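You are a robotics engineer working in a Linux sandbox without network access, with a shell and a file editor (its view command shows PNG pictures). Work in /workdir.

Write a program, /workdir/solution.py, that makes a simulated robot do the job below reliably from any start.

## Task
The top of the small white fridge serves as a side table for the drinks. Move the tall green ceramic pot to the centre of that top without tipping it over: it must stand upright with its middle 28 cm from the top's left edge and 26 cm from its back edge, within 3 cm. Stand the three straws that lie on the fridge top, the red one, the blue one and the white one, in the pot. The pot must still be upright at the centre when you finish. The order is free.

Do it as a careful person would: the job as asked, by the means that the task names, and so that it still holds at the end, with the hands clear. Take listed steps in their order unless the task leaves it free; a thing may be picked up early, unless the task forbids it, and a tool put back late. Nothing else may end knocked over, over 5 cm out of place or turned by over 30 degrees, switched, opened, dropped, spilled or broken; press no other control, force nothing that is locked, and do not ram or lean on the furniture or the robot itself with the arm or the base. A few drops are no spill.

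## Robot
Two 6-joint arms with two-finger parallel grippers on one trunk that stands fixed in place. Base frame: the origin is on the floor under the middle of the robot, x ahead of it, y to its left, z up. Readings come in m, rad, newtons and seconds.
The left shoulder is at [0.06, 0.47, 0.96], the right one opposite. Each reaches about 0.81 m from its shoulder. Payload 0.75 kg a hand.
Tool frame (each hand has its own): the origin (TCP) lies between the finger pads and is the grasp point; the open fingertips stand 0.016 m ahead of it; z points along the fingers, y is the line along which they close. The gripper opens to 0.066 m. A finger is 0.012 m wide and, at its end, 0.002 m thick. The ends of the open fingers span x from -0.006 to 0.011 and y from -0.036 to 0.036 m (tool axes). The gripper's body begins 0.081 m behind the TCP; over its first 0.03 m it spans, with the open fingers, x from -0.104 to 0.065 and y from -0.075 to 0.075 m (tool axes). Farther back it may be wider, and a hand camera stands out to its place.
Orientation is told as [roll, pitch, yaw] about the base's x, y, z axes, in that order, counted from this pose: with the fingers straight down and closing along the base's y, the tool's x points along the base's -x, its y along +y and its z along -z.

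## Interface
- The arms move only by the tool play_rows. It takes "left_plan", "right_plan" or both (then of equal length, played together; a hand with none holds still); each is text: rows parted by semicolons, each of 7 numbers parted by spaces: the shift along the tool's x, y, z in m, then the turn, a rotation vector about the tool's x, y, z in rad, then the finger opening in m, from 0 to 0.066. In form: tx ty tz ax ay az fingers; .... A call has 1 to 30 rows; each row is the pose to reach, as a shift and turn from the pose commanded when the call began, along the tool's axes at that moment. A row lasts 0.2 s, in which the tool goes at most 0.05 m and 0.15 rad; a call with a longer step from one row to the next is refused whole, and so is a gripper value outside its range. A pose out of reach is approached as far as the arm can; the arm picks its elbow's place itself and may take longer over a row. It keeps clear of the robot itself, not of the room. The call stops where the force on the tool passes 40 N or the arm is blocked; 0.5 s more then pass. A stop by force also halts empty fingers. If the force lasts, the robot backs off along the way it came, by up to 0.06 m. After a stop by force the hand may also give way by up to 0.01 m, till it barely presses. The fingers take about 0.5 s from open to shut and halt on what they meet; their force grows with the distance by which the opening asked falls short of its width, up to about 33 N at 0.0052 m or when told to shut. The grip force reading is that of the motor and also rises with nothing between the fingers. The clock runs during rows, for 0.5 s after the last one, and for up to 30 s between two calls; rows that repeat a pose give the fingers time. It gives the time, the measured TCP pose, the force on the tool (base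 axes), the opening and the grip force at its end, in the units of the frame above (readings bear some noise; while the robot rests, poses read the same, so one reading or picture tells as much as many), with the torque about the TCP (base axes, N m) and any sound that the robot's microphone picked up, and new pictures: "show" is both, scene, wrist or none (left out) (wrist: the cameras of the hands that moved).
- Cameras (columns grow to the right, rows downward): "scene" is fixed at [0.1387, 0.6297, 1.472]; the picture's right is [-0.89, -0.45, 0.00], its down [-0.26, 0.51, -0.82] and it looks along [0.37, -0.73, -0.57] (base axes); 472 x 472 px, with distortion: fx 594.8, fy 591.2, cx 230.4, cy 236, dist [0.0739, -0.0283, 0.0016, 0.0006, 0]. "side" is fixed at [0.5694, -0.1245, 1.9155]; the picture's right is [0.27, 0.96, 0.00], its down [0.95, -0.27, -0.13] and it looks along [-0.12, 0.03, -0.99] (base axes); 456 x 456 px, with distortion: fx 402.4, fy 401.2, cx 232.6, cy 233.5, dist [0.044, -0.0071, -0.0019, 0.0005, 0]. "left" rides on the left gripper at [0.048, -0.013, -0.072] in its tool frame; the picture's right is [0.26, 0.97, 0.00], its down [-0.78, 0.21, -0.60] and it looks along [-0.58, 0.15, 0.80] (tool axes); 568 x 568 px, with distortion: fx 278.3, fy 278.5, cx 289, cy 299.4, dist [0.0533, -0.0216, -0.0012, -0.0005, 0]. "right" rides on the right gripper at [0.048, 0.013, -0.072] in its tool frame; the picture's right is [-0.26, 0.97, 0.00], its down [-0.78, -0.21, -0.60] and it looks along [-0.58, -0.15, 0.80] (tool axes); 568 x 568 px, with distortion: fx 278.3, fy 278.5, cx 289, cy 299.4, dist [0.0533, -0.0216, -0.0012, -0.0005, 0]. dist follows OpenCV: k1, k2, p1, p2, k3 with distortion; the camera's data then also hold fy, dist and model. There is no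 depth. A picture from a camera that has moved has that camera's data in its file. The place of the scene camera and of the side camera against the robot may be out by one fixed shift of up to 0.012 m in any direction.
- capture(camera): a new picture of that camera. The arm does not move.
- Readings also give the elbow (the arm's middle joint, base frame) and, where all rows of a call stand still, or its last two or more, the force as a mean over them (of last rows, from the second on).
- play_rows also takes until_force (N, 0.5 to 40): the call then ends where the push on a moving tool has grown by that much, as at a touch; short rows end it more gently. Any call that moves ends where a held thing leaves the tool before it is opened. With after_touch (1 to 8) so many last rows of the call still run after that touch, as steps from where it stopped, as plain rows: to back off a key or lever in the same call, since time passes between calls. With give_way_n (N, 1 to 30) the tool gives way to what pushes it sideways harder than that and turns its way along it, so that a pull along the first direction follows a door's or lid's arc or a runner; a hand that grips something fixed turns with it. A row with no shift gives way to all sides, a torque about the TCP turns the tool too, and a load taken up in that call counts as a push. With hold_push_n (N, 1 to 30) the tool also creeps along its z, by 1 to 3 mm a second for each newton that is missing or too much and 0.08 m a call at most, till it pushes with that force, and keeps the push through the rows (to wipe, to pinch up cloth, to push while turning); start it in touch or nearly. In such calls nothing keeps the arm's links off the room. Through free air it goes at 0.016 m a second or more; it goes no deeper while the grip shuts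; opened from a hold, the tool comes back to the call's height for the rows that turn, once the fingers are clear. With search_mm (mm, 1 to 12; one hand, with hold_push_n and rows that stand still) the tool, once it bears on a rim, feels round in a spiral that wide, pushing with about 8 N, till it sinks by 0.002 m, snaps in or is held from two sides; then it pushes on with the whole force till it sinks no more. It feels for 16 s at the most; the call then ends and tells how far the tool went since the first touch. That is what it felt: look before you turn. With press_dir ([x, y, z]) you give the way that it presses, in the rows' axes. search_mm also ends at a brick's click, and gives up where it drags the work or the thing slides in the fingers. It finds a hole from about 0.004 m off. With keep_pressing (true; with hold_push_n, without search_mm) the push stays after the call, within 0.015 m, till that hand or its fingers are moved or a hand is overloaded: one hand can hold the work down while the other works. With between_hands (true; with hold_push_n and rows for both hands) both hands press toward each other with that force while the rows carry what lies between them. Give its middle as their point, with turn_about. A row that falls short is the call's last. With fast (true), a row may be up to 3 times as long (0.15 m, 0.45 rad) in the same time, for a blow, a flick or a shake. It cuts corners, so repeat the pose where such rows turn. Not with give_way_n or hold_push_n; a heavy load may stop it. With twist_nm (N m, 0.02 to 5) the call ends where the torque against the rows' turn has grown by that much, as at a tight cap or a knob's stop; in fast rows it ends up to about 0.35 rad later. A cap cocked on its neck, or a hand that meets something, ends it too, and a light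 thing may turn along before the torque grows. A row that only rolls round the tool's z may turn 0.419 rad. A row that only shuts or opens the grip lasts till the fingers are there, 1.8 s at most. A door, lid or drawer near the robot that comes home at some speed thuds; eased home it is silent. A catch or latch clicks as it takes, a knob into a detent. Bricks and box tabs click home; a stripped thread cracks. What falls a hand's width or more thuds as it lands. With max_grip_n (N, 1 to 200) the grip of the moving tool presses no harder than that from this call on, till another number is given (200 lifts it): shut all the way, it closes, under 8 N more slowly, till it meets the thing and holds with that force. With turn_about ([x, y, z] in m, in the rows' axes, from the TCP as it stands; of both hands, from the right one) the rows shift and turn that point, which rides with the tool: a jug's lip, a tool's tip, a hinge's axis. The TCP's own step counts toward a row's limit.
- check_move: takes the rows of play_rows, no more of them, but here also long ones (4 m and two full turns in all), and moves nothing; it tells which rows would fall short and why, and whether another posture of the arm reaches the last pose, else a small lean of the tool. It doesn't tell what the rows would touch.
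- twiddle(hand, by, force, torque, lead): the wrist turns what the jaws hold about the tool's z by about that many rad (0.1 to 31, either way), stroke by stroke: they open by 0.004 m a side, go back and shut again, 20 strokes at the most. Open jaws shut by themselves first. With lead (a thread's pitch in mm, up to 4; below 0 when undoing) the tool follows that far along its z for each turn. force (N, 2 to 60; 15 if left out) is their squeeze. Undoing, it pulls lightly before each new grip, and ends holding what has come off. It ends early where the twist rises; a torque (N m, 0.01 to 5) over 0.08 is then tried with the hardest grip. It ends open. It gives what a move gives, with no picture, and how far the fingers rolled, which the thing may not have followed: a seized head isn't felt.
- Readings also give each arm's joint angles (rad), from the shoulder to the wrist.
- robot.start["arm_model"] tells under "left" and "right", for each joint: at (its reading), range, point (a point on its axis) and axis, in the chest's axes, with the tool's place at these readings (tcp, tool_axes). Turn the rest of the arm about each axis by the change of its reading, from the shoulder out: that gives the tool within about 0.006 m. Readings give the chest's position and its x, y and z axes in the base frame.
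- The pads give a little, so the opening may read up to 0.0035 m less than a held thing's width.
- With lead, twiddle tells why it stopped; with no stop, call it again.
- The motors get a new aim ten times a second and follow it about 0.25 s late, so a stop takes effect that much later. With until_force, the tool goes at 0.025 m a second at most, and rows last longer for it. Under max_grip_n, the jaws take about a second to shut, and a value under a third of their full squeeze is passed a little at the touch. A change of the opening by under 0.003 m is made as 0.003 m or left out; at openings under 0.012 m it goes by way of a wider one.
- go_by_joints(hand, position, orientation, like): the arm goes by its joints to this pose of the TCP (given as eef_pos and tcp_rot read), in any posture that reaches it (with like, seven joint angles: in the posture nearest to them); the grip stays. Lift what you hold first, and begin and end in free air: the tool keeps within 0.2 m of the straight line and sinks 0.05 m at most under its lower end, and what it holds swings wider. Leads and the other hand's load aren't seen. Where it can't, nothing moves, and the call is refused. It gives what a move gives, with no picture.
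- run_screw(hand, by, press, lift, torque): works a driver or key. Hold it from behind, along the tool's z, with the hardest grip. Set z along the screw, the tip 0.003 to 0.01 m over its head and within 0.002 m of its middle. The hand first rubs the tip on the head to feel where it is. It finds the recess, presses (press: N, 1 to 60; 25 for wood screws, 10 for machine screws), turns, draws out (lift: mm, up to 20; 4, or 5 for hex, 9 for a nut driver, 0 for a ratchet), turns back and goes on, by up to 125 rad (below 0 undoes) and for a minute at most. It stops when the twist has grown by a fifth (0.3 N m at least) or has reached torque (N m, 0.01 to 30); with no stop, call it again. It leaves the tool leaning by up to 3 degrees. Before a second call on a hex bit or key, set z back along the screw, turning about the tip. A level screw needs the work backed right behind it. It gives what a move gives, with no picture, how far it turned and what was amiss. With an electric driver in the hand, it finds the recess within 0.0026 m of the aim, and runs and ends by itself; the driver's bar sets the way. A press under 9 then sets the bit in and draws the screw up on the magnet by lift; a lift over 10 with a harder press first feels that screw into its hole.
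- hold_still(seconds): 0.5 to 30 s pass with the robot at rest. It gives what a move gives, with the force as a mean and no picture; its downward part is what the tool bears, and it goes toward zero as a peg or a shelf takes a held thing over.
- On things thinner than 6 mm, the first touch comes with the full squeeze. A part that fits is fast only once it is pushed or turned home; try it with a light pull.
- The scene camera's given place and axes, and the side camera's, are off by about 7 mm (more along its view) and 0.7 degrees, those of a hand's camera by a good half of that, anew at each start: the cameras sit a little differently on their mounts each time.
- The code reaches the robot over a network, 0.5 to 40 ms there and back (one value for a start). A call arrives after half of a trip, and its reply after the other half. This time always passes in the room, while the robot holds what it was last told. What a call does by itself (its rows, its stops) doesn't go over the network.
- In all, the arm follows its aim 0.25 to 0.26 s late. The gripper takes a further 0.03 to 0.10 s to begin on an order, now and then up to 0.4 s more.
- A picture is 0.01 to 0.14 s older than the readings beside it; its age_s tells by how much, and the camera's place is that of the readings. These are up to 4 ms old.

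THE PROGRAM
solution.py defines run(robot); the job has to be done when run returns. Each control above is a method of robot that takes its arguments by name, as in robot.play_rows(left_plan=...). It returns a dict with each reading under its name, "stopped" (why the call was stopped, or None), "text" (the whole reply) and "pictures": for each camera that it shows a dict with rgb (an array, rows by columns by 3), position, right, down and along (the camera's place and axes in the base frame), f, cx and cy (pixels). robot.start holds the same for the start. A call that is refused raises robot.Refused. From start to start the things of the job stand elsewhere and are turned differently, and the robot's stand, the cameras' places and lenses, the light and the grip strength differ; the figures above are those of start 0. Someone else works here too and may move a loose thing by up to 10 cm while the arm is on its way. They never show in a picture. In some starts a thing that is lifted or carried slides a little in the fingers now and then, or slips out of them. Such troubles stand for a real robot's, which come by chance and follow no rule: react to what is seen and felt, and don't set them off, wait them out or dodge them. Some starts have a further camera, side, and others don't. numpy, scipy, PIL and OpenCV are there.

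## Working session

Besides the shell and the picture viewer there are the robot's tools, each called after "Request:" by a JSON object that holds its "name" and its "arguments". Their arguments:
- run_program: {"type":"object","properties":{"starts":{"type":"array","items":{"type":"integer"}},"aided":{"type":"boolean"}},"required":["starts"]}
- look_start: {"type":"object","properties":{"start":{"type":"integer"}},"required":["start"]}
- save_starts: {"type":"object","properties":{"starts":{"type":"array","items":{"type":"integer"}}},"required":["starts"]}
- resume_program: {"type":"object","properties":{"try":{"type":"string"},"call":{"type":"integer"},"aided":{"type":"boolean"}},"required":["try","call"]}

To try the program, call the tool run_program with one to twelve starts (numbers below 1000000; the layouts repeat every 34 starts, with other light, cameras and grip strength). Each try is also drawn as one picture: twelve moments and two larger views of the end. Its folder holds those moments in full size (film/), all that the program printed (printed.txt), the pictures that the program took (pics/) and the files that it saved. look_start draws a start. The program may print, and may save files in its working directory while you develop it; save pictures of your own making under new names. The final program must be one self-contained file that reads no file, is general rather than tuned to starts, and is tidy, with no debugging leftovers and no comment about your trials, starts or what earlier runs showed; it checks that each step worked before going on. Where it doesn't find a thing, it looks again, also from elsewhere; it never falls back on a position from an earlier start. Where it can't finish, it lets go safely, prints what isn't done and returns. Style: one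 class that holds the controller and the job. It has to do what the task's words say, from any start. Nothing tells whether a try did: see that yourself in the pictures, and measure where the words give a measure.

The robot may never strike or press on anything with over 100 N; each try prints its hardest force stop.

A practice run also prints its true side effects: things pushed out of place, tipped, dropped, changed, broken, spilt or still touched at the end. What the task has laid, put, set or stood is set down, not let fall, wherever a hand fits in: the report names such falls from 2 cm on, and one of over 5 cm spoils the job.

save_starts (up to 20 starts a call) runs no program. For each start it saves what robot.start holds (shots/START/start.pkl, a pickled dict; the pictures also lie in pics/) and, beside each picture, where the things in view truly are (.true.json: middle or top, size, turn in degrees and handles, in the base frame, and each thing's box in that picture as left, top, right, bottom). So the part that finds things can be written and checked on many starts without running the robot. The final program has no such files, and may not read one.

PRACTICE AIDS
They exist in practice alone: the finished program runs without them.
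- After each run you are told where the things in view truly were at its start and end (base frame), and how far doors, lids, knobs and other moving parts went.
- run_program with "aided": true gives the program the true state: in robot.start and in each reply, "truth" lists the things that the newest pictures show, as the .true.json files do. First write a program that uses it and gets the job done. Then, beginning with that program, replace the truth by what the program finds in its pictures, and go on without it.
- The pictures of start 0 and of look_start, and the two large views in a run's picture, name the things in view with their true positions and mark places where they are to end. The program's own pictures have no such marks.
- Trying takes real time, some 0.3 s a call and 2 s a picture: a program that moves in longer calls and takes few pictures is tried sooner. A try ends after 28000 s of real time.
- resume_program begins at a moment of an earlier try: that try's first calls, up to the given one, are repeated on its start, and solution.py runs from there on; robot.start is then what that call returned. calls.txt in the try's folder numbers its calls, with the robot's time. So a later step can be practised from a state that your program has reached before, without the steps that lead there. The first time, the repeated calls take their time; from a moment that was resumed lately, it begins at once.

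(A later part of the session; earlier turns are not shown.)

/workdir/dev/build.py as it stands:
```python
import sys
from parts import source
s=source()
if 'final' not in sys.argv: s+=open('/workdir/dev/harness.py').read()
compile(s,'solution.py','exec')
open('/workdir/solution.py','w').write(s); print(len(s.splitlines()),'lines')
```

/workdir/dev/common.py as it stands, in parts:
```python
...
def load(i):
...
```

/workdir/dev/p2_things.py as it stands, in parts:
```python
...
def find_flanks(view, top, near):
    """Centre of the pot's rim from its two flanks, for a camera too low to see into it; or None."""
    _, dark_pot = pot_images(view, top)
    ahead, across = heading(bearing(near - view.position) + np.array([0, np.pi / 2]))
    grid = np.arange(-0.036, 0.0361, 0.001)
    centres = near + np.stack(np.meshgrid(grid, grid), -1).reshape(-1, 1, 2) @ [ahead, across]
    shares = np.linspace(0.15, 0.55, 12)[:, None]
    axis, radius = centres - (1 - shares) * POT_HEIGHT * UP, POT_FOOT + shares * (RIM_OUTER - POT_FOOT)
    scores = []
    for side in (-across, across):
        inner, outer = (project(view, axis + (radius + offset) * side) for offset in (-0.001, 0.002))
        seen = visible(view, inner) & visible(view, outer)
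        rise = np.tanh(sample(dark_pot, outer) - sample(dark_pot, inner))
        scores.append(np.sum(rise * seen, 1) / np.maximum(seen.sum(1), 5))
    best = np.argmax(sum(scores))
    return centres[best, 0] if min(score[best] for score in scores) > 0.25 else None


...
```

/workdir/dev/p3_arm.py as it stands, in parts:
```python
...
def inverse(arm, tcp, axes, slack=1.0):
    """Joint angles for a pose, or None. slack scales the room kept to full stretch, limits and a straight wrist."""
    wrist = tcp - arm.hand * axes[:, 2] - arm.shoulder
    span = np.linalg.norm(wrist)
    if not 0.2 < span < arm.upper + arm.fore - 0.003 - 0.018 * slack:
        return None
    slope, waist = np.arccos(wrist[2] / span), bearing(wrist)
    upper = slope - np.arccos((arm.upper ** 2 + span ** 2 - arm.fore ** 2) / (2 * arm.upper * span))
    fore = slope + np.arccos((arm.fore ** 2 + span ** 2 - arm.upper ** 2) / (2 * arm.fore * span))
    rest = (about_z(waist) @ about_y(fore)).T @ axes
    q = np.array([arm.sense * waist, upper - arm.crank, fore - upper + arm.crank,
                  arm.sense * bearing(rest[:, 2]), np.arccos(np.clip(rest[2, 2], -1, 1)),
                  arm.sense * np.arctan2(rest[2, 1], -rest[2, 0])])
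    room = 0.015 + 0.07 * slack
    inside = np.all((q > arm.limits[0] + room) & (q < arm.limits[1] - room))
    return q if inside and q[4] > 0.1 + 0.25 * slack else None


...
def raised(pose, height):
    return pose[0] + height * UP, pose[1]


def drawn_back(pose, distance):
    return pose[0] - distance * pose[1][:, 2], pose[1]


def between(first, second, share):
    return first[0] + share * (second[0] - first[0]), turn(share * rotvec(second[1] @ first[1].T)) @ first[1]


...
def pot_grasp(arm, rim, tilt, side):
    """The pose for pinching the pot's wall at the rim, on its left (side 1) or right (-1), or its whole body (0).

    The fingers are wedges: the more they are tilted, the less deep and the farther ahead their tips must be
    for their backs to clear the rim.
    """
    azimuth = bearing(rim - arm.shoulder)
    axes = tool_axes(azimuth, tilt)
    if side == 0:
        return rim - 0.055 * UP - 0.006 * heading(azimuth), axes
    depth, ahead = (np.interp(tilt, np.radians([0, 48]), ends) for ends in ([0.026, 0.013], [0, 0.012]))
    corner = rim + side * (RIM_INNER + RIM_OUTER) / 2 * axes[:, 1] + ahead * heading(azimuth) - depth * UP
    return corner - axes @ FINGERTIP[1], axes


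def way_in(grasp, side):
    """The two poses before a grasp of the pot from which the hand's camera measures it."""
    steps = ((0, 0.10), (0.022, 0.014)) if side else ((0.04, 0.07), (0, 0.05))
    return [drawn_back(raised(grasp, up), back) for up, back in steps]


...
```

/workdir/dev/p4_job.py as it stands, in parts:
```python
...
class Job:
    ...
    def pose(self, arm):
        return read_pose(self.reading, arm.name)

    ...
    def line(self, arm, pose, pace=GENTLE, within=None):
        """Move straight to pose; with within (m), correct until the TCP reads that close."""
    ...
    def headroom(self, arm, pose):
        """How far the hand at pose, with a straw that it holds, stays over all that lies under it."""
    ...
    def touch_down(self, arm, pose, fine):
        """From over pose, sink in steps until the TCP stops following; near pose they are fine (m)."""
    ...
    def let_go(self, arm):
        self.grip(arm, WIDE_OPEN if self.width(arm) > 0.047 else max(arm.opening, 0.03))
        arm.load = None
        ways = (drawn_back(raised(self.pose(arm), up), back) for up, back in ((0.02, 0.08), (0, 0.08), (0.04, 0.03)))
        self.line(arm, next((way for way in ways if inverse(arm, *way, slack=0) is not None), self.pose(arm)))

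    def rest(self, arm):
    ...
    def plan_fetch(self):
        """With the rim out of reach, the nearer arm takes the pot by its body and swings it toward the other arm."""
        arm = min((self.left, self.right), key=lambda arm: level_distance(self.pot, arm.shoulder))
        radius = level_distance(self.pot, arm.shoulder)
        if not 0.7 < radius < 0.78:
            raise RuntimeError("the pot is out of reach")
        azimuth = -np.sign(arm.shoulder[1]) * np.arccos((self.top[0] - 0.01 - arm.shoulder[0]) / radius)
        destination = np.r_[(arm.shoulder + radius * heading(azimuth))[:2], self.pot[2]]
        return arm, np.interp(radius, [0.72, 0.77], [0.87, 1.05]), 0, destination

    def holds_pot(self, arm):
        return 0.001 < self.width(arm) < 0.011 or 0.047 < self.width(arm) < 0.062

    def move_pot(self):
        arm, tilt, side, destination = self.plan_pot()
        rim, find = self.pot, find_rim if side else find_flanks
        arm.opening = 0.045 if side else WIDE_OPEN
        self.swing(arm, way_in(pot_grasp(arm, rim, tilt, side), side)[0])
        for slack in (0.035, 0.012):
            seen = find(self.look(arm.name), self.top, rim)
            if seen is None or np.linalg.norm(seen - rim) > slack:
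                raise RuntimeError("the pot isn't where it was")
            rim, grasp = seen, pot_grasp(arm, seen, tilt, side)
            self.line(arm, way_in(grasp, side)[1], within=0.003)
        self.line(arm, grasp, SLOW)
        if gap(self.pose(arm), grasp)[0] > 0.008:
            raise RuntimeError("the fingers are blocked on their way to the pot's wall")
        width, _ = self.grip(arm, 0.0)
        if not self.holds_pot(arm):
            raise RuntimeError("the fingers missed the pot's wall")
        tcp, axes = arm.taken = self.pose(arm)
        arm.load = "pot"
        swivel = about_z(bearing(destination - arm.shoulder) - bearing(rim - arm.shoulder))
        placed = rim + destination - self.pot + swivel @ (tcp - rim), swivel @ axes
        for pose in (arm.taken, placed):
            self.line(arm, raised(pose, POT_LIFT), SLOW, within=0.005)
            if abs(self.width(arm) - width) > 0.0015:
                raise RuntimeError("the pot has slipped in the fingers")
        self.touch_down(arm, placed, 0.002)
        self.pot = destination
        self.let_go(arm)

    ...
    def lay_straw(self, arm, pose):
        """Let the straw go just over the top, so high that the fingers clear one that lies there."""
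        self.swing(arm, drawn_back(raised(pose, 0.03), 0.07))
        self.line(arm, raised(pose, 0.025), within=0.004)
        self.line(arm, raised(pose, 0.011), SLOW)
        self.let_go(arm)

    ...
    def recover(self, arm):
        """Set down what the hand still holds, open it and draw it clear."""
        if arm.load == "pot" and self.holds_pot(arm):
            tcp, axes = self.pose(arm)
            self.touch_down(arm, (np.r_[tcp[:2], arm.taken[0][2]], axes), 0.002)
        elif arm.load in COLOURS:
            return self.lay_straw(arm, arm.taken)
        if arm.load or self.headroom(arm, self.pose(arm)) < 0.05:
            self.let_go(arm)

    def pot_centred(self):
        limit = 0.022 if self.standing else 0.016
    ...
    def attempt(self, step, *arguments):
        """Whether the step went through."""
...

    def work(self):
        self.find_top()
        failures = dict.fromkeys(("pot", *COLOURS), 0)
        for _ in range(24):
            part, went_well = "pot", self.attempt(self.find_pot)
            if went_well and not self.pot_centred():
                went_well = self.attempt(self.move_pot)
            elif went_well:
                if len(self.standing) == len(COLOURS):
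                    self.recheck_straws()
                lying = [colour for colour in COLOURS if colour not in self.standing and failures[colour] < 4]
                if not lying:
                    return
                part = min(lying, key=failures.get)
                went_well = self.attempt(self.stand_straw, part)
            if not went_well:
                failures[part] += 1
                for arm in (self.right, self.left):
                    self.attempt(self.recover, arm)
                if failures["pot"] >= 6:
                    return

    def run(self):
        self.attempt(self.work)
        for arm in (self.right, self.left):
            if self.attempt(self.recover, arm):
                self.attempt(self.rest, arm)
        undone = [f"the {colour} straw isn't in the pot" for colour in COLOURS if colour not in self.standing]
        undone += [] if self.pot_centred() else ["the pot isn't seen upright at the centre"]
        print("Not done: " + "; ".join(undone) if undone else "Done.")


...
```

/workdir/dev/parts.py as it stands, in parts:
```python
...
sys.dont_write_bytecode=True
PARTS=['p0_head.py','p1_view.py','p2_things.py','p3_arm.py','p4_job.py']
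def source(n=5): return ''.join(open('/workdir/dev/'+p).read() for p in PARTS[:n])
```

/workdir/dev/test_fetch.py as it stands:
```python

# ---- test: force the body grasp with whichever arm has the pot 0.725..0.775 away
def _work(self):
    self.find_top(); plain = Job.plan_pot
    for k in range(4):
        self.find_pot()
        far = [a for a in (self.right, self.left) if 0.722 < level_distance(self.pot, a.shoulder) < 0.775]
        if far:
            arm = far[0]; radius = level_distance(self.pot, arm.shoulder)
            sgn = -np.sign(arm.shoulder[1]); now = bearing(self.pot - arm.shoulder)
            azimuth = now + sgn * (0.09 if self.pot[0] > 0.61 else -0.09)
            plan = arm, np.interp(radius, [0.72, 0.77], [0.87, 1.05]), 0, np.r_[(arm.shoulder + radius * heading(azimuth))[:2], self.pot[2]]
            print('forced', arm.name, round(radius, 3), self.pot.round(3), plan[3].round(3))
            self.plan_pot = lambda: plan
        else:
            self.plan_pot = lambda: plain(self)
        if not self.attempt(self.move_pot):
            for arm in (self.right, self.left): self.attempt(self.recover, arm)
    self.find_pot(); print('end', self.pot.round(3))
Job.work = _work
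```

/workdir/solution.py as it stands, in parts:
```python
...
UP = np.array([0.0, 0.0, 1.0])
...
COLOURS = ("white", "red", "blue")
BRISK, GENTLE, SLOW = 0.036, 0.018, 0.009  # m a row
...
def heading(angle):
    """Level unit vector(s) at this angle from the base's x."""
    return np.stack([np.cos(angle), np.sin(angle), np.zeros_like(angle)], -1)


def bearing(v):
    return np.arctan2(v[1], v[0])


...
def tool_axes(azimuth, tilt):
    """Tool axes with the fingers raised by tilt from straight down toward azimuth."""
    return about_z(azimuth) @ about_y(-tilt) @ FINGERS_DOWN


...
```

```bash
cd /workdir/runs; grep -v "register\|mount_error\|find_rim" 026_start32/trace.txt | sed -n 3,32p | cut -c1-170; echo; grep -v "register\|mount_error\|find_rim" 026_start2/trace.txt | awk '/forced/{p=1} p' | head -34 | cut -c1-170
```

```text
  #5 find_pot pot [0.612,0.0461,0.9447] top [0.5962,-0.0617,0.8497,-0.0032]
PRINT forced right 0.756 [0.612 0.046 0.945] [0.563 0.094 0.945]
#5 t=6 move_pot ()
  #6 swing r n=1 p=[0.5652,0.0005,0.9663] err=[ 0.6 -1.3 -1.3] 0.6deg F=[3.0, 1.1, 5.3] g=0.066
  #7 find_flanks () -> [0.624,0.0456,0.9447] (0.0s)
  #9 line r n=2 p=[0.5895,0.0149,0.9174] err=[0.9 1.7 0.6] 0.5deg F=[14.8, 14.3, -0.1] g=0.066
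  #10 find_flanks () -> [0.6236,0.0428,0.9447] (0.0s)
  #13 line r n=3 p=[0.5861,0.0104,0.9171] err=[-2.  -0.   0.3] 0.5deg F=[10.7, 8.9, -7.4] g=0.066
  #14 line r n=1 p=[0.6171,0.041,0.8894] err=[-2.1  2.3 -0.3] 0.4deg F=[-24.4, -22.0, 1.6] g=0.066
   STOP 16 stopped in row 4 (right hand): the force on the tool passed its limit at 40 N (the readings are from after the stop); the commanded pose is now the measured on
PRINT Trouble: the right arm was stopped: stopped in row 4 (right hand): the force on the tool passed its limit at 40 N (the readings are from after the stop); the comman
#16 t=21 recover (right)
  #17 line r n=1 p=[0.6151,0.0396,0.8903] err=[ -0.9  -0.4 -10.1] 0.5deg F=[4.4, 4.5, -12.6] g=0.0572
   STOP 19 stopped in row 1 (right hand): the force on the tool passed its limit at 40 N (the readings are from after the stop); the commanded pose is now the measured on
PRINT Trouble: the right arm was stopped: stopped in row 1 (right hand): the force on the tool passed its limit at 40 N (the readings are from after the stop); the comman
#19 t=24 recover (left)
  #21 swing r n=2 p=[0.4537,-0.2519,1.1786] err=[-6.3 -4.7  4.1] 0.7deg F=[2.5, 1.7, 5.5] g=0.066
  #24 find_pot pot [0.6088,0.0438,0.9447] top [0.5962,-0.0617,0.8497,-0.0032]
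PRINT forced right 0.752 [0.609 0.044 0.945] [ 0.653 -0.008  0.945]
#24 t=30 move_pot ()
  #25 swing r n=1 p=[0.5666,0.0032,0.9733] err=[4.7 3.4 4.9] 1.6deg F=[3.5, 1.5, 6.3] g=0.066
  #26 find_flanks () -> [0.6186,0.0427,0.9447] (0.0s)
  #28 line r n=2 p=[0.5834,0.0089,0.915] err=[-0.1 -1.6 -2.4] 0.7deg F=[-18.1, -16.8, 1.0] g=0.066
  #29 find_flanks () -> [0.6183,0.0399,0.9447] (0.0s)
  #31 line r n=2 p=[0.5828,0.0086,0.916] err=[-0.3  0.8 -1.4] 1.2deg F=[-17.5, -17.0, 0.4] g=0.066
  #32 line r n=1 p=[0.6132,0.037,0.888] err=[-0.7  1.1 -1.7] 0.6deg F=[-23.9, -22.1, 2.0] g=0.066
   STOP 37 stopped in row 1 (right hand): the force on the tool passed its limit at 40 N (the readings are from after the stop); the commanded pose is now the measured on
PRINT Trouble: the right arm was stopped: stopped in row 1 (right hand): the force on the tool passed its limit at 40 N (the readings are from after the stop); the comman
#37 t=47 recover (right)
  #38 line r n=1 p=[0.6132,0.0377,0.8984] err=[-0.2 -0.1 -0.7] 0.1deg F=[-9.1, -8.8, -1.7] g=0.0576

PRINT forced left 0.756 [ 0.602 -0.056  0.948] [ 0.647 -0.005  0.948]
#71 t=87 move_pot ()
  #73 swing l n=2 p=[0.5628,-0.0049,0.956] err=[  7.1   6.  -14.5] 1.9deg F=[-11.4, 9.6, 1.8] g=0.0661
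  #74 find_flanks () -> [0.6114,-0.0562,0.9475] (0.0s)
  #76 line l n=2 p=[0.5767,-0.0223,0.9186] err=[ 0.   0.8 -1. ] 0.7deg F=[-15.6, 13.6, 0.7] g=0.0661
  #77 find_flanks () -> [0.6099,-0.055,0.9475] (0.0s)
  #78 line l n=1 p=[0.5768,-0.0237,0.9198] err=[ 1.7 -1.9  0.2] 0.3deg F=[3.5, -4.4, 5.9] g=0.0661
  #79 line l n=1 p=[0.6067,-0.0496,0.892] err=[ 1.2  1.2 -0.5] 0.3deg F=[-23.8, 22.9, 2.2] g=0.0661
  #84 line l n=4 p=[0.6063,-0.0513,0.9029] err=[-0.7 -0.4 -6.5] 0.8deg F=[-6.4, 6.9, -8.2] g=0.0577
   STOP 85 stopped in row 8 (left hand): the force on the tool passed its limit at 40 N (the readings are from after the stop); the commanded pose is now the measured one
PRINT Trouble: the left arm was stopped: stopped in row 8 (left hand): the force on the tool passed its limit at 40 N (the readings are from after the stop); the commande
#85 t=108 recover (right)
#85 t=108 recover (left)
   STOP 86 stopped in row 2 (left hand): the force on the tool passed its limit at 40 N (the readings are from after the stop); the commanded pose is now the measured one
PRINT Trouble: the left arm was stopped: stopped in row 2 (left hand): the force on the tool passed its limit at 40 N (the readings are from after the stop); the commande
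  #88 swing l n=2 p=[0.2942,0.5819,1.1472] err=[-5.8  1.9  4.7] 4.5deg F=[11.3, 4.2, 7.2] g=0.0661
  #92 swing l n=1 p=[0.4223,0.1573,1.2054] err=[-1.6 12.2 11.7] 3.9deg F=[-12.6, 12.2, -13.2] g=0.0661
  #94 swing l n=1 p=[0.301,0.5799,1.1431] err=[ 1.  -0.1  0.6] 2.0deg F=[11.4, 5.1, 7.4] g=0.0661
  #95 swing r n=1 p=[0.3725,-0.0958,1.1646] err=[  1.1   4.  -11.3] 1.1deg F=[-2.5, -4.9, -0.3] g=0.0655
  #97 swing r n=1 p=[0.4649,-0.2469,1.1703] err=[ 1.4  0.7 -6.6] 0.9deg F=[0.6, 1.5, -7.3] g=0.0655
  #98 swing r n=1 p=[0.5688,-0.3138,1.1151] err=[-1.2 -1.3  0. ] 0.3deg F=[-3.0, -0.2, 3.7] g=0.0655
  #100 swing r n=1 p=[0.4651,-0.2476,1.1757] err=[ 1.6  0.  -1.2] 0.5deg F=[-0.8, -0.1, -11.3] g=0.0655
  #102 swing l n=2 p=[0.3316,0.0383,1.1416] err=[ 4.6  1.4 -0.2] 3.5deg F=[-9.0, 20.5, -12.9] g=0.0661
  #105 swing l n=2 p=[0.3048,0.5716,1.1426] err=[ 4.8 -8.4  0.1] 4.4deg F=[10.8, 4.3, 7.5] g=0.0661
  #105 find_pot pot [0.6446,0.0758,0.9475] top [0.6003,-0.061,0.8525,-0.0015]
PRINT end [0.645 0.076 0.948]
#105 t=150 recover (right)
#105 t=150 recover (left)
  #107 line l n=1 p=[0.3012,0.5768,1.2169] err=[-2.   1.  -5.5] 2.5deg F=[-9.7, -4.7, -14.5] g=0.0661
  #107 let_go l n=2 p=[0.3012,0.5768,1.2169] F=[-9.7, -4.7, -14.5] g=0.0661/0.1 arg=()
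  #108 swing l n=1 p=[0.2986,0.5868,1.1443] err=[-1.4  6.8  1.8] 4.1deg F=[10.0, 6.8, 9.5] g=0.0661
PRINT Not done: the white straw isn't in the pot; the red straw isn't in the pot; the blue straw isn't in the pot; the pot isn't seen upright at the centre
PRINT calls 108 t 154.2
```

View /workdir/runs/026_start2/film.png

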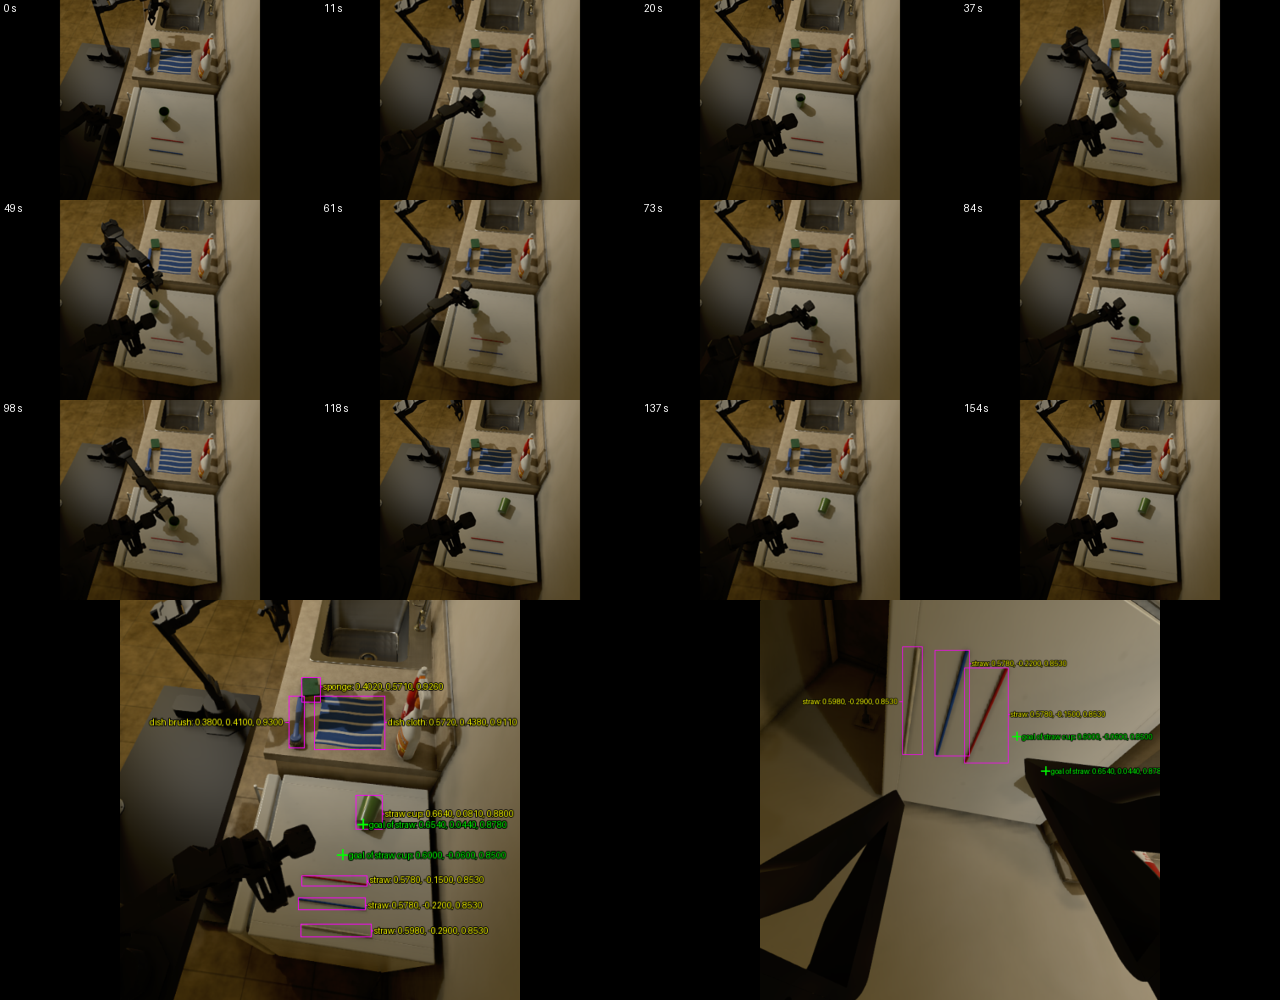

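```bash
cd /workdir/dev; cat > ed.py <<'E'
def sub(f,pairs):
    s=open(f).read()
    for a,b in pairs:
        assert s.count(a)==1,(f,a,s.count(a))
        s=s.replace(a,b)
    open(f,'w').write(s)
E
python3 -B - <<'E'
from ed import sub
sub('p2_things.py',[('np.linspace(0.15, 0.55, 12)','np.linspace(0.25, 0.7, 12)')])
sub('p3_arm.py',[('rim - 0.055 * UP - 0.006','rim - 0.05 * UP - 0.007'),('((0.04, 0.07), (0, 0.05))','((0.06, 0.06), (0.022, 0.036))')])
sub('p4_job.py',[('np.interp(radius, [0.72, 0.77], [0.87, 1.05])','np.interp(radius, [0.72, 0.75], [0.87, 1.12])'),
('''        ways = (drawn_back(raised(self.pose(arm), up), back) for up, back in ((0.02, 0.08), (0, 0.08), (0.04, 0.03)))
        self.line(arm, next((way for way in ways if inverse(arm, *way, slack=0) is not None), self.pose(arm)))
''','''        steps = ((0.02, 0.08), (0, 0.08), (0.06, 0.06), (0.04, 0.03))
        ways = (drawn_back(raised(self.pose(arm), up), back) for up, back in steps)
        self.line(arm, next((way for way in ways if inverse(arm, *way, slack=0) is not None), self.pose(arm)))
'''),
('''        if arm.load == "pot" and self.holds_pot(arm):
            tcp, axes = self.pose(arm)
            self.touch_down(arm, (np.r_[tcp[:2], arm.taken[0][2]], axes), 0.002)
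        elif arm.load in COLOURS:
            return self.lay_straw(arm, arm.taken)
        if arm.load or self.headroom(arm, self.pose(arm)) < 0.05:
            self.let_go(arm)
''','''        if arm.load == "pot" and self.holds_pot(arm):
            tcp, axes = self.pose(arm)
            self.insist(self.touch_down, arm, (np.r_[tcp[:2], arm.taken[0][2]], axes), 0.002)
            self.pot = self.pot + (tcp - arm.taken[0]) * [1, 1, 0]
        elif arm.load in COLOURS:
            self.insist(self.lay_straw, arm, arm.taken)
        if arm.load or self.headroom(arm, self.pose(arm)) < 0.05:
            self.insist(self.let_go, arm)
'''),
('''    def work(self):''','''    def insist(self, step, *arguments):
        return any(self.attempt(step, *arguments) for _ in range(4))

    def work(self):'''),
('''                for arm in (self.right, self.left):
                    self.attempt(self.recover, arm)
''','''                self.recover(self.right)
                self.recover(self.left)
'''),
('''            if self.attempt(self.recover, arm):
                self.attempt(self.rest, arm)
''','''            self.recover(arm)
            self.insist(self.rest, arm)
''')])
sub('test_fetch.py',[('[0.72, 0.77], [0.87, 1.05]','[0.72, 0.75], [0.87, 1.12]')])
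E
python3 -B build.py; cat test_fetch.py >> /workdir/solution.py; cat fm.py; python3 fm.py 025 | cut -c1-200
```

```text
1226 lines
from ds import *
for r in runs(sys.argv[1]):
    D=pickle.load(open(f'/workdir/runs/{r}/log.pkl','rb')); arms={h:make_arm(D['start'],h) for h in('left','right')}; out=[]
    for e in D['log']:
        if e[0]=='call' and 't' in e[4]:
            for h,arm in arms.items():
                if h+'_plan' in e[3]:
                    tcp,ax=read_pose(e[4],h); sl=arm.upper+arm.fore-np.linalg.norm(tcp-arm.hand*ax[:,2]-arm.shoulder)
                    out.append((np.linalg.norm(e[4][h+'_force']),e[1],h[0],sl*1e3,tcp[2],e[4][h+'_grip_width']*1e3))
    out.sort(reverse=True); print(r[9:],' | '.join('%.0fN #%d %s sl%.0f z%.2f w%.0f'%o for o in out[:4]))
40 28N #13 r sl63 z0.96 w5 | 25N #2 r sl32 z1.18 w66 | 25N #14 r sl54 z0.96 w5 | 25N #300 l sl31 z1.19 w66
41 30N #46 r sl52 z0.95 w5 | 30N #2 r sl29 z1.18 w66 | 29N #44 r sl47 z0.96 w5 | 29N #22 l sl47 z0.95 w4
42 30N #19 l sl54 z0.95 w4 | 30N #45 r sl44 z0.97 w4 | 29N #46 r sl45 z0.97 w4 | 29N #43 r sl42 z0.96 w4
43 33N #50 r sl42 z0.97 w4 | 33N #72 r sl50 z0.98 w3 | 32N #51 r sl43 z0.97 w4 | 31N #53 r sl44 z0.96 w4
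44 32N #2 r sl22 z1.18 w66 | 29N #16 r sl55 z0.97 w4 | 29N #9 r sl53 z0.97 w45 | 27N #7 r sl51 z0.98 w45
45 34N #18 r sl36 z0.96 w4 | 33N #41 r sl45 z0.97 w4 | 33N #42 r sl49 z0.96 w4 | 32N #16 r sl35 z0.96 w4
46 31N #224 l sl36 z1.08 w66 | 30N #158 l sl37 z1.08 w66 | 28N #222 l sl26 z1.09 w66 | 27N #156 l sl28 z1.08 w66
47 32N #30 r sl34 z1.18 w66 | 31N #44 r sl45 z0.96 w6 | 31N #45 r sl43 z0.96 w6 | 30N #39 r sl60 z0.98 w45
48 34N #77 r sl46 z0.96 w4 | 34N #78 r sl47 z0.96 w4 | 33N #80 r sl49 z0.95 w4 | 31N #75 r sl44 z0.96 w4
58 33N #47 r sl43 z0.97 w5 | 31N #45 r sl43 z0.96 w5 | 30N #20 l sl67 z0.96 w4 | 30N #32 r sl37 z1.18 w66
62 29N #17 l sl71 z0.96 w4 | 29N #44 r sl45 z0.96 w5 | 29N #45 r sl47 z0.95 w5 | 29N #9 l sl47 z0.98 w45
66 34N #17 l sl32 z0.96 w4 | 32N #50 r sl44 z0.97 w5 | 31N #51 r sl45 z0.96 w5 | 31N #52 r sl46 z0.96 w5
```

Request:
{"name": "run_program", "arguments": {"starts": [32,2]}}

```text
start 32: the program ran to its end; ended at 88 s after 65 calls; force stops 0; side effects: none; picture: runs/027_start32/film.png
truly, at the start (base frame, m): straw cup middle [0.619, 0.046, 0.898], turned -25.0 degrees; fridge top top [0.6, -0.06, 0.85], turned -90.0 degrees; straw middle [0.578, -0.15, 0.853], turned -90.0 degrees; straw middle [0.578, -0.22, 0.853], turned -90.0 degrees; straw middle [0.598, -0.29, 0.853], turned -90.0 degrees; sponge middle [0.402, 0.571, 0.926]; dish brush middle [0.38, 0.41, 0.93], turned -85.0 degrees; dish cloth middle [0.572, 0.438, 0.911], its own corners [[0.444, 0.556, 0.913], [0.452, 0.319, 0.911], [0.692, 0.325, 0.911], [0.684, 0.562, 0.911]], 100% lying open
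truly, at the end (base frame, m): straw cup middle [0.619, 0.046, 0.898], turned -24.0 degrees; fridge top top [0.6, -0.06, 0.85], turned -90.0 degrees; straw middle [0.578, -0.15, 0.853], turned -90.0 degrees; straw cup top [0.619, 0.046, 0.859], turned -24.0 degrees; straw middle [0.578, -0.22, 0.853], turned -90.0 degrees; straw middle [0.598, -0.29, 0.853], turned -90.0 degrees; sponge middle [0.402, 0.571, 0.926]; dish brush middle [0.38, 0.41, 0.93], turned -85.0 degrees; dish cloth middle [0.572, 0.438, 0.911], its own corners [[0.444, 0.556, 0.913], [0.452, 0.319, 0.911], [0.692, 0.325, 0.911], [0.684, 0.562, 0.911]], 100% lying open
truly, parts that move: spray bottle trigger turns from 0 (shut) to 20 (open) degrees: -0 at the start, -0 to -0 on the way, -0 at the end
forced right 0.755 [0.612 0.046 0.945] [0.563 0.094 0.945]
Trouble: the right arm can't reach along that line
Trouble: the right arm can't reach along that line
Trouble: the right arm can't reach along that line
Trouble: the right arm can't reach along that line
Trouble: the right arm can't reach along that line
forced right 0.756 [0.612 0.046 0.945] [0.564 0.094 0.945]
Trouble: the right arm can't reach along that line
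forced right 0.756 [0.612 0.046 0.945] [0.564 0.094 0.945]
Trouble: the right arm can't reach along that line
Trouble: the right arm can't reach along that line
forced right 0.755 [0.611 0.046 0.945] [0.562 0.094 0.945]
Trouble: the right arm can't reach along that line
Trouble: the right arm can't reach along that line
Trouble: the right arm can't reach along that line
Trouble: the right arm can't reach along that line
Trouble: the right arm can't reach along that line
end [0.611 0.047 0.945]
Not done: the white straw isn't in the pot; the red straw isn't in the pot; the blue straw isn't in the pot; the pot isn't seen upright at the centre
calls 65 t 88.3

start 2: the program ran to its end; ended at 84 s after 59 calls; force stops 0; side effects: none; picture: runs/027_start2/film.png
truly, at the start (base frame, m): straw cup middle [0.541, -0.004, 0.898], turned -81.0 degrees; fridge top top [0.6, -0.06, 0.85], turned -90.0 degrees; straw middle [0.578, -0.15, 0.853], turned -90.0 degrees; straw cup top [0.541, -0.004, 0.859], turned -81.0 degrees; straw middle [0.578, -0.22, 0.853], turned -90.0 degrees; straw middle [0.598, -0.29, 0.853], turned -90.0 degrees; sponge middle [0.402, 0.571, 0.926]; dish brush middle [0.38, 0.41, 0.93], turned -85.0 degrees; dish cloth middle [0.572, 0.438, 0.911], its own corners [[0.445, 0.556, 0.913], [0.452, 0.319, 0.911], [0.692, 0.325, 0.911], [0.684, 0.562, 0.911]], 100% lying open
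truly, at the end (base frame, m): straw cup middle [0.604, -0.054, 0.898], turned -75.0 degrees; fridge top top [0.6, -0.06, 0.85], turned -90.0 degrees; straw middle [0.578, -0.15, 0.853], turned -90.0 degrees; straw cup top [0.604, -0.054, 0.859], turned -75.0 degrees; straw middle [0.578, -0.22, 0.853], turned -90.0 degrees; straw middle [0.598, -0.29, 0.853], turned -90.0 degrees; sponge middle [0.402, 0.571, 0.926]; dish brush middle [0.38, 0.41, 0.93], turned -85.0 degrees; dish cloth middle [0.572, 0.438, 0.911], its own corners [[0.445, 0.556, 0.913], [0.452, 0.319, 0.911], [0.692, 0.325, 0.911], [0.684, 0.562, 0.911]], 100% lying open
truly, parts that move: spray bottle trigger turns from 0 (shut) to 20 (open) degrees: -0 at the start, -0 to -0 on the way, -0 at the end
Trouble: the fingers are blocked on their way to the pot's wall
forced left 0.751 [ 0.6   -0.052  0.948] [ 0.645 -0.001  0.948]
Trouble: the left arm can't reach along that line
forced left 0.751 [ 0.6   -0.052  0.948] [ 0.645 -0.001  0.948]
Trouble: the left arm can't reach along that line
end [ 0.6   -0.052  0.948]
Not done: the white straw isn't in the pot; the red straw isn't in the pot; the blue straw isn't in the pot
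calls 59 t 84.0
```

```bash
cd /workdir/runs; grep -v "register\|mount_error\|find_rim" 027_start32/trace.txt | sed -n 4,12p | cut -c1-170; echo; grep -v "register\|mount_error" 027_start2/trace.txt | sed -n 6,60p | cut -c1-150; cd ../dev; python3 - <<'E'
import pickle,numpy as np
np.set_printoptions(suppress=True,precision=1)
for r,h in (('027_start32','right'),):
    L=pickle.load(open('/workdir/runs/%s/log.pkl'%r,'rb'))['log']
    for e in L:
        if e[0]=='call' and e[1]<12 and h+'_plan' in e[3]: print(e[1],np.degrees(e[4][h+'_joint angles']))
E
```

```text
PRINT forced right 0.755 [0.612 0.046 0.945] [0.563 0.094 0.945]
#5 t=6 move_pot ()
  #6 swing r n=1 p=[0.5678,0.0037,0.9801] err=[ 0.5 -0.6 -0.7] 0.5deg F=[2.8, 2.4, 6.3] g=0.066
  #7 find_flanks () -> [0.6237,0.044,0.9447] (0.0s)
  #8 line r n=1 p=[0.5948,0.0198,0.9342] err=[0.2 2.4 1.8] 0.6deg F=[-9.0, -7.9, 3.0] g=0.066
  #9 find_flanks () -> [0.6241,0.0418,0.9447] (0.0s)
PRINT Trouble: the right arm can't reach along that line
#12 t=15 recover (right)
PRINT Trouble: the right arm can't reach along that line

  #5 find_pot pot [0.5379,-0.0041,0.9475] top [0.6003,-0.061,0.8525,-0.0015]
#5 t=6 move_pot ()
  #6 swing r n=1 p=[0.4742,-0.0282,1.0308] err=[ 1.9 -1.4  7.9] 1.0deg F=[3.6, 2.0, 6.9] g=0.0449
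  #7 find_rim () -> [0.5375,-0.001,0.9515] (0.0s)
  #9 line r n=2 p=[0.5147,0.0175,0.9863] err=[1.9 1.4 1.6] 0.5deg F=[-6.4, -6.3, -5.6] g=0.0449
  #10 find_rim () -> [0.5344,-0.0006,0.95] (0.0s)
  #12 line r n=2 p=[0.5091,0.0176,0.9824] err=[-0.5  1.2 -0.8] 0.7deg F=[21.3, 23.8, 2.3] g=0.0449
  #13 line r n=1 p=[0.5145,0.021,0.9414] err=[-1.8 -2.  -9.4] 1.1deg F=[-14.5, -16.0, 0.6] g=0.0449
PRINT Trouble: the fingers are blocked on their way to the pot's wall
#13 t=16 recover (right)
  #15 line r n=1 p=[0.4773,-0.0154,1.029] err=[-0.4  0.2  6.8] 0.7deg F=[17.1, 18.6, 1.5] g=0.0449
  #15 let_go r n=2 p=[0.4773,-0.0154,1.029] F=[17.1, 18.6, 1.5] g=0.0449/0.1 arg=()
#15 t=19 recover (left)
  #16 swing r n=1 p=[0.4616,-0.2484,1.1803] err=[-1.9 -0.8  3.4] 0.7deg F=[-1.2, 1.3, -10.7] g=0.0661
  #17 find_rim () -> [0.5224,-0.0388,0.9475] (0.2s)
  #18 find_rim () -> [0.5378,-0.0019,0.9478] (0.1s)
  #19 find_rim () -> [0.538,-0.0063,0.9479] (0.1s)
  #19 find_pot pot [0.5379,-0.0041,0.9475] top [0.6003,-0.061,0.8525,-0.0015]
#19 t=22 move_pot ()
  #20 swing r n=1 p=[0.4724,-0.0282,1.0272] err=[ 0.1 -1.4  4.3] 0.9deg F=[3.5, 3.2, 7.1] g=0.0449
  #21 find_rim () -> [0.5376,-0.0013,0.9513] (0.0s)
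  #24 line r n=3 p=[0.5144,0.0156,0.9846] err=[ 1.4 -0.3  0.1] 0.3deg F=[17.1, 18.5, 0.2] g=0.0449
  #25 find_rim () -> [0.5345,-0.0009,0.9497] (0.1s)
  #26 line r n=1 p=[0.5102,0.0156,0.9854] err=[ 0.4 -0.5  2.4] 0.3deg F=[20.7, 22.7, 2.7] g=0.0449
  #27 line r n=1 p=[0.5148,0.0231,0.9511] err=[-1.6  0.4  0.6] 0.5deg F=[-17.0, -20.0, -1.4] g=0.0449
  #29 line r n=1 p=[0.5165,0.0251,0.9684] err=[-0.2  0.8 -2.3] 0.8deg F=[-5.1, -5.6, -10.7] g=0.0043
  #31 line r n=2 p=[0.5772,-0.0366,0.9687] err=[ 0.6 -1.2 -2. ] 0.4deg F=[-0.6, 0.1, -11.8] g=0.0041
  #32 line r n=1 p=[0.5773,-0.0356,0.9634] err=[ 0.7 -0.2 -0.3] 0.5deg F=[3.5, 4.1, 6.3] g=0.0041
  #39 touch_down r n=8 p=[0.5786,-0.0334,0.9532] F=[15.6, 13.7, 14.4] g=0.0041/28.1 arg=(([0.5766,-0.0354,0.9527],),0.0020)
  #41 line r n=1 p=[0.5353,-0.068,1.036] err=[-0.3  0.5  7.6] 0.9deg F=[19.4, 17.0, 2.7] g=0.0302
  #41 let_go r n=2 p=[0.5353,-0.068,1.036] F=[19.4, 17.0, 2.7] g=0.0302/0.1 arg=()
  #42 swing r n=1 p=[0.4603,-0.2465,1.1851] err=[-3.2  1.1  8.2] 1.6deg F=[-1.8, -0.4, -10.4] g=0.0661
  #43 find_rim () -> [0.6005,-0.0521,0.9474] (0.2s)
  #44 find_rim () -> [0.6002,-0.0518,0.9478] (0.1s)
  #44 find_pot pot [0.6004,-0.0519,0.9475] top [0.6003,-0.061,0.8525,-0.0015]
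PRINT forced left 0.751 [ 0.6   -0.052  0.948] [ 0.645 -0.001  0.948]
#44 t=51 move_pot ()
  #46 swing l n=2 p=[0.5615,-0.0078,0.9712] err=[  5.    1.7 -12.5] 1.1deg F=[-13.9, 14.3, 1.6] g=0.0661
  #47 find_flanks () -> [0.6101,-0.0497,0.9475] (0.0s)
PRINT Trouble: the left arm can't reach along that line
#47 t=60 recover (right)
#47 t=60 recover (left)
  #49 swing l n=2 p=[0.3033,0.5712,1.1434] err=[ 3.3 -8.8  0.9] 2.7deg F=[8.6, 2.9, 2.7] g=0.0661
  #50 find_rim () -> [0.6005,-0.052,0.9474] (0.1s)
  #51 find_rim () -> [0.6002,-0.0518,0.9478] (0.1s)
  #51 find_pot pot [0.6004,-0.0519,0.9475] top [0.6003,-0.061,0.8525,-0.0015]
PRINT forced left 0.751 [ 0.6   -0.052  0.948] [ 0.645 -0.001  0.948]
#51 t=67 move_pot ()
  #53 swing l n=2 p=[0.558,-0.0087,0.9868] err=[1.5 0.8 3.1] 4.3deg F=[-14.2, 14.4, 0.7] g=0.0661
  #54 find_flanks () -> [0.6095,-0.0504,0.9475] (0.0s)
PRINT Trouble: the left arm can't reach along that line
#54 t=76 recover (right)
#54 t=76 recover (left)
  #56 swing l n=2 p=[0.3008,0.5802,1.1409] err=[ 0.8  0.2 -1.6] 0.7deg F=[12.3, 4.4, 7.9] g=0.0661
  #57 swing r n=1 p=[0.4605,-0.2507,1.1819] err=[-3.  -3.1  5. ] 0.3deg F=[1.6, -0.3, 6.3] g=0.0661
2 [28.6 14.8  0.  49.2  1.1 98.8 -2.4]
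6 [43.  37.6  0.  70.5  0.8  8.3 -0.9]
8 [42.6 47.5  0.  61.6 -1.6  6.4  2.1]
10 [42.3 47.6  0.  62.4 -1.5  5.9  1.3]
11 [42.2 47.5  0.  62.8  0.4  6.8 -0.7]
```

```bash
cd /workdir/dev; python3 -B - <<'E'
from ed import sub
sub('p3_arm.py',[('''    azimuth = bearing(rim - arm.shoulder)
    axes = tool_axes(azimuth, tilt)
    if side == 0:
        return rim - 0.05 * UP - 0.007 * heading(azimuth), axes
''','''    azimuth = bearing(rim - arm.shoulder)
    if side == 0:  # a little askew, so that the wrist never stands straight
        return rim - 0.05 * UP - 0.008 * heading(azimuth), tool_axes(azimuth + 0.11, tilt)
    axes = tool_axes(azimuth, tilt)
'''),('q[4] > 0.1 + 0.25 * slack','q[4] > 0.06 + 0.29 * slack')])
sub('p4_job.py',[('''        self.line(arm, grasp, SLOW)
''','''        for share in (0.5, 1):
            self.line(arm, between(way_in(grasp, side)[1], grasp, share), SLOW)
''')])
E
python3 -B build.py; cat test_fetch.py >> /workdir/solution.py
```

```text
1227 lines
```

Request:
{"name": "run_program", "arguments": {"starts": [32,2]}}

```text
start 32: the program ran to its end; ended at 149 s after 120 calls; force stops 7, the hardest at 40 N; side effects: none; picture: runs/028_start32/film.png
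truly, at the start (base frame, m): straw cup middle [0.619, 0.046, 0.898], turned -25.0 degrees; fridge top top [0.6, -0.06, 0.85], turned -90.0 degrees; straw middle [0.578, -0.15, 0.853], turned -90.0 degrees; straw middle [0.578, -0.22, 0.853], turned -90.0 degrees; straw middle [0.598, -0.29, 0.853], turned -90.0 degrees; sponge middle [0.402, 0.571, 0.926]; dish brush middle [0.38, 0.41, 0.93], turned -85.0 degrees; dish cloth middle [0.572, 0.438, 0.911], its own corners [[0.444, 0.556, 0.913], [0.452, 0.319, 0.911], [0.692, 0.325, 0.911], [0.684, 0.562, 0.911]], 100% lying open
truly, at the end (base frame, m): straw cup middle [0.617, 0.045, 0.898], turned -27.0 degrees; fridge top top [0.6, -0.06, 0.85], turned -90.0 degrees; straw middle [0.578, -0.15, 0.853], turned -90.0 degrees; straw cup top [0.617, 0.045, 0.859], turned -27.0 degrees; straw middle [0.578, -0.22, 0.853], turned -90.0 degrees; straw middle [0.598, -0.29, 0.853], turned -90.0 degrees; sponge middle [0.402, 0.571, 0.926]; dish brush middle [0.38, 0.41, 0.93], turned -85.0 degrees; dish cloth middle [0.572, 0.438, 0.911], its own corners [[0.444, 0.556, 0.913], [0.452, 0.319, 0.911], [0.692, 0.325, 0.911], [0.684, 0.562, 0.911]], 100% lying open
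truly, parts that move: spray bottle trigger turns from 0 (shut) to 20 (open) degrees: -0 at the start, -0 to -0 on the way, -0 at the end
forced right 0.756 [0.612 0.046 0.945] [0.563 0.094 0.945]
forced right 0.758 [0.566 0.095 0.945] [0.615 0.047 0.945]
Trouble: the right arm was stopped: stopped in row 3 (right hand): the force on the tool passed its limit at 40 N (the readings are from after the stop); the commanded pose is now the measured one
Trouble: the right arm was stopped: stopped in row 3 (right hand): the force on the tool passed its limit at 40 N (the readings are from after the stop); the commanded pose is now the measured one
Trouble: the right arm was stopped: stopped in row 1 (right hand): the force on the tool passed its limit at 40 N (the readings are from after the stop); the commanded pose is now the measured one
Trouble: the right arm was stopped: stopped in row 1 (right hand): the force on the tool passed its limit at 40 N (the readings are from after the stop); the commanded pose is now the measured one
Trouble: the right arm was stopped: stopped in row 3 (right hand): the force on the tool passed its limit at 40 N (the readings are from after the stop); the commanded pose is now the measured one
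forced right 0.754 [0.563 0.093 0.945] [0.611 0.045 0.945]
forced right 0.755 [0.612 0.046 0.945] [0.563 0.093 0.945]
Trouble: the right arm was stopped: stopped in row 2 (right hand): the force on the tool passed its limit at 40 N (the readings are from after the stop); the commanded pose is now the measured one
Trouble: the right arm was stopped: stopped in row 2 (right hand): the force on the tool passed its limit at 40 N (the readings are from after the stop); the commanded pose is now the measured one
end [0.609 0.045 0.945]
Not done: the white straw isn't in the pot; the red straw isn't in the pot; the blue straw isn't in the pot; the pot isn't seen upright at the centre
calls 120 t 149.3

start 2: the program ran to its end; ended at 132 s after 109 calls; force stops 0; side effects: none; picture: runs/028_start2/film.png
truly, at the start (base frame, m): straw cup middle [0.541, -0.004, 0.898], turned -81.0 degrees; fridge top top [0.6, -0.06, 0.85], turned -90.0 degrees; straw middle [0.578, -0.15, 0.853], turned -90.0 degrees; straw cup top [0.541, -0.004, 0.859], turned -81.0 degrees; straw middle [0.578, -0.22, 0.853], turned -90.0 degrees; straw middle [0.598, -0.29, 0.853], turned -90.0 degrees; sponge middle [0.402, 0.571, 0.926]; dish brush middle [0.38, 0.41, 0.93], turned -85.0 degrees; dish cloth middle [0.572, 0.438, 0.911], its own corners [[0.445, 0.556, 0.913], [0.452, 0.319, 0.911], [0.692, 0.325, 0.911], [0.684, 0.562, 0.911]], 100% lying open
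truly, at the end (base frame, m): straw cup middle [0.603, 0.042, 0.898], turned -61.0 degrees; fridge top top [0.6, -0.06, 0.85], turned -90.0 degrees; straw middle [0.578, -0.15, 0.853], turned -90.0 degrees; straw cup top [0.603, 0.042, 0.859], turned -61.0 degrees; straw middle [0.578, -0.22, 0.853], turned -90.0 degrees; straw middle [0.598, -0.29, 0.853], turned -90.0 degrees; sponge middle [0.402, 0.571, 0.926]; dish brush middle [0.38, 0.41, 0.93], turned -85.0 degrees; dish cloth middle [0.572, 0.438, 0.911], its own corners [[0.445, 0.556, 0.913], [0.452, 0.319, 0.911], [0.692, 0.325, 0.911], [0.684, 0.562, 0.911]], 100% lying open
truly, parts that move: spray bottle trigger turns from 0 (shut) to 20 (open) degrees: -0 at the start, -0 to -0 on the way, -0 at the end
Trouble: the right arm was stopped: stopped in row 1 (right hand): the held thing left the tool; the commanded pose is now the measured one
forced left 0.752 [ 0.595 -0.059  0.948] [ 0.64  -0.009  0.948]
forced right 0.746 [ 0.647 -0.009  0.948] [0.603 0.042 0.948]
end [0.599 0.041 0.948]
Not done: the white straw isn't in the pot; the red straw isn't in the pot; the blue straw isn't in the pot; the pot isn't seen upright at the centre
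calls 109 t 131.6
```

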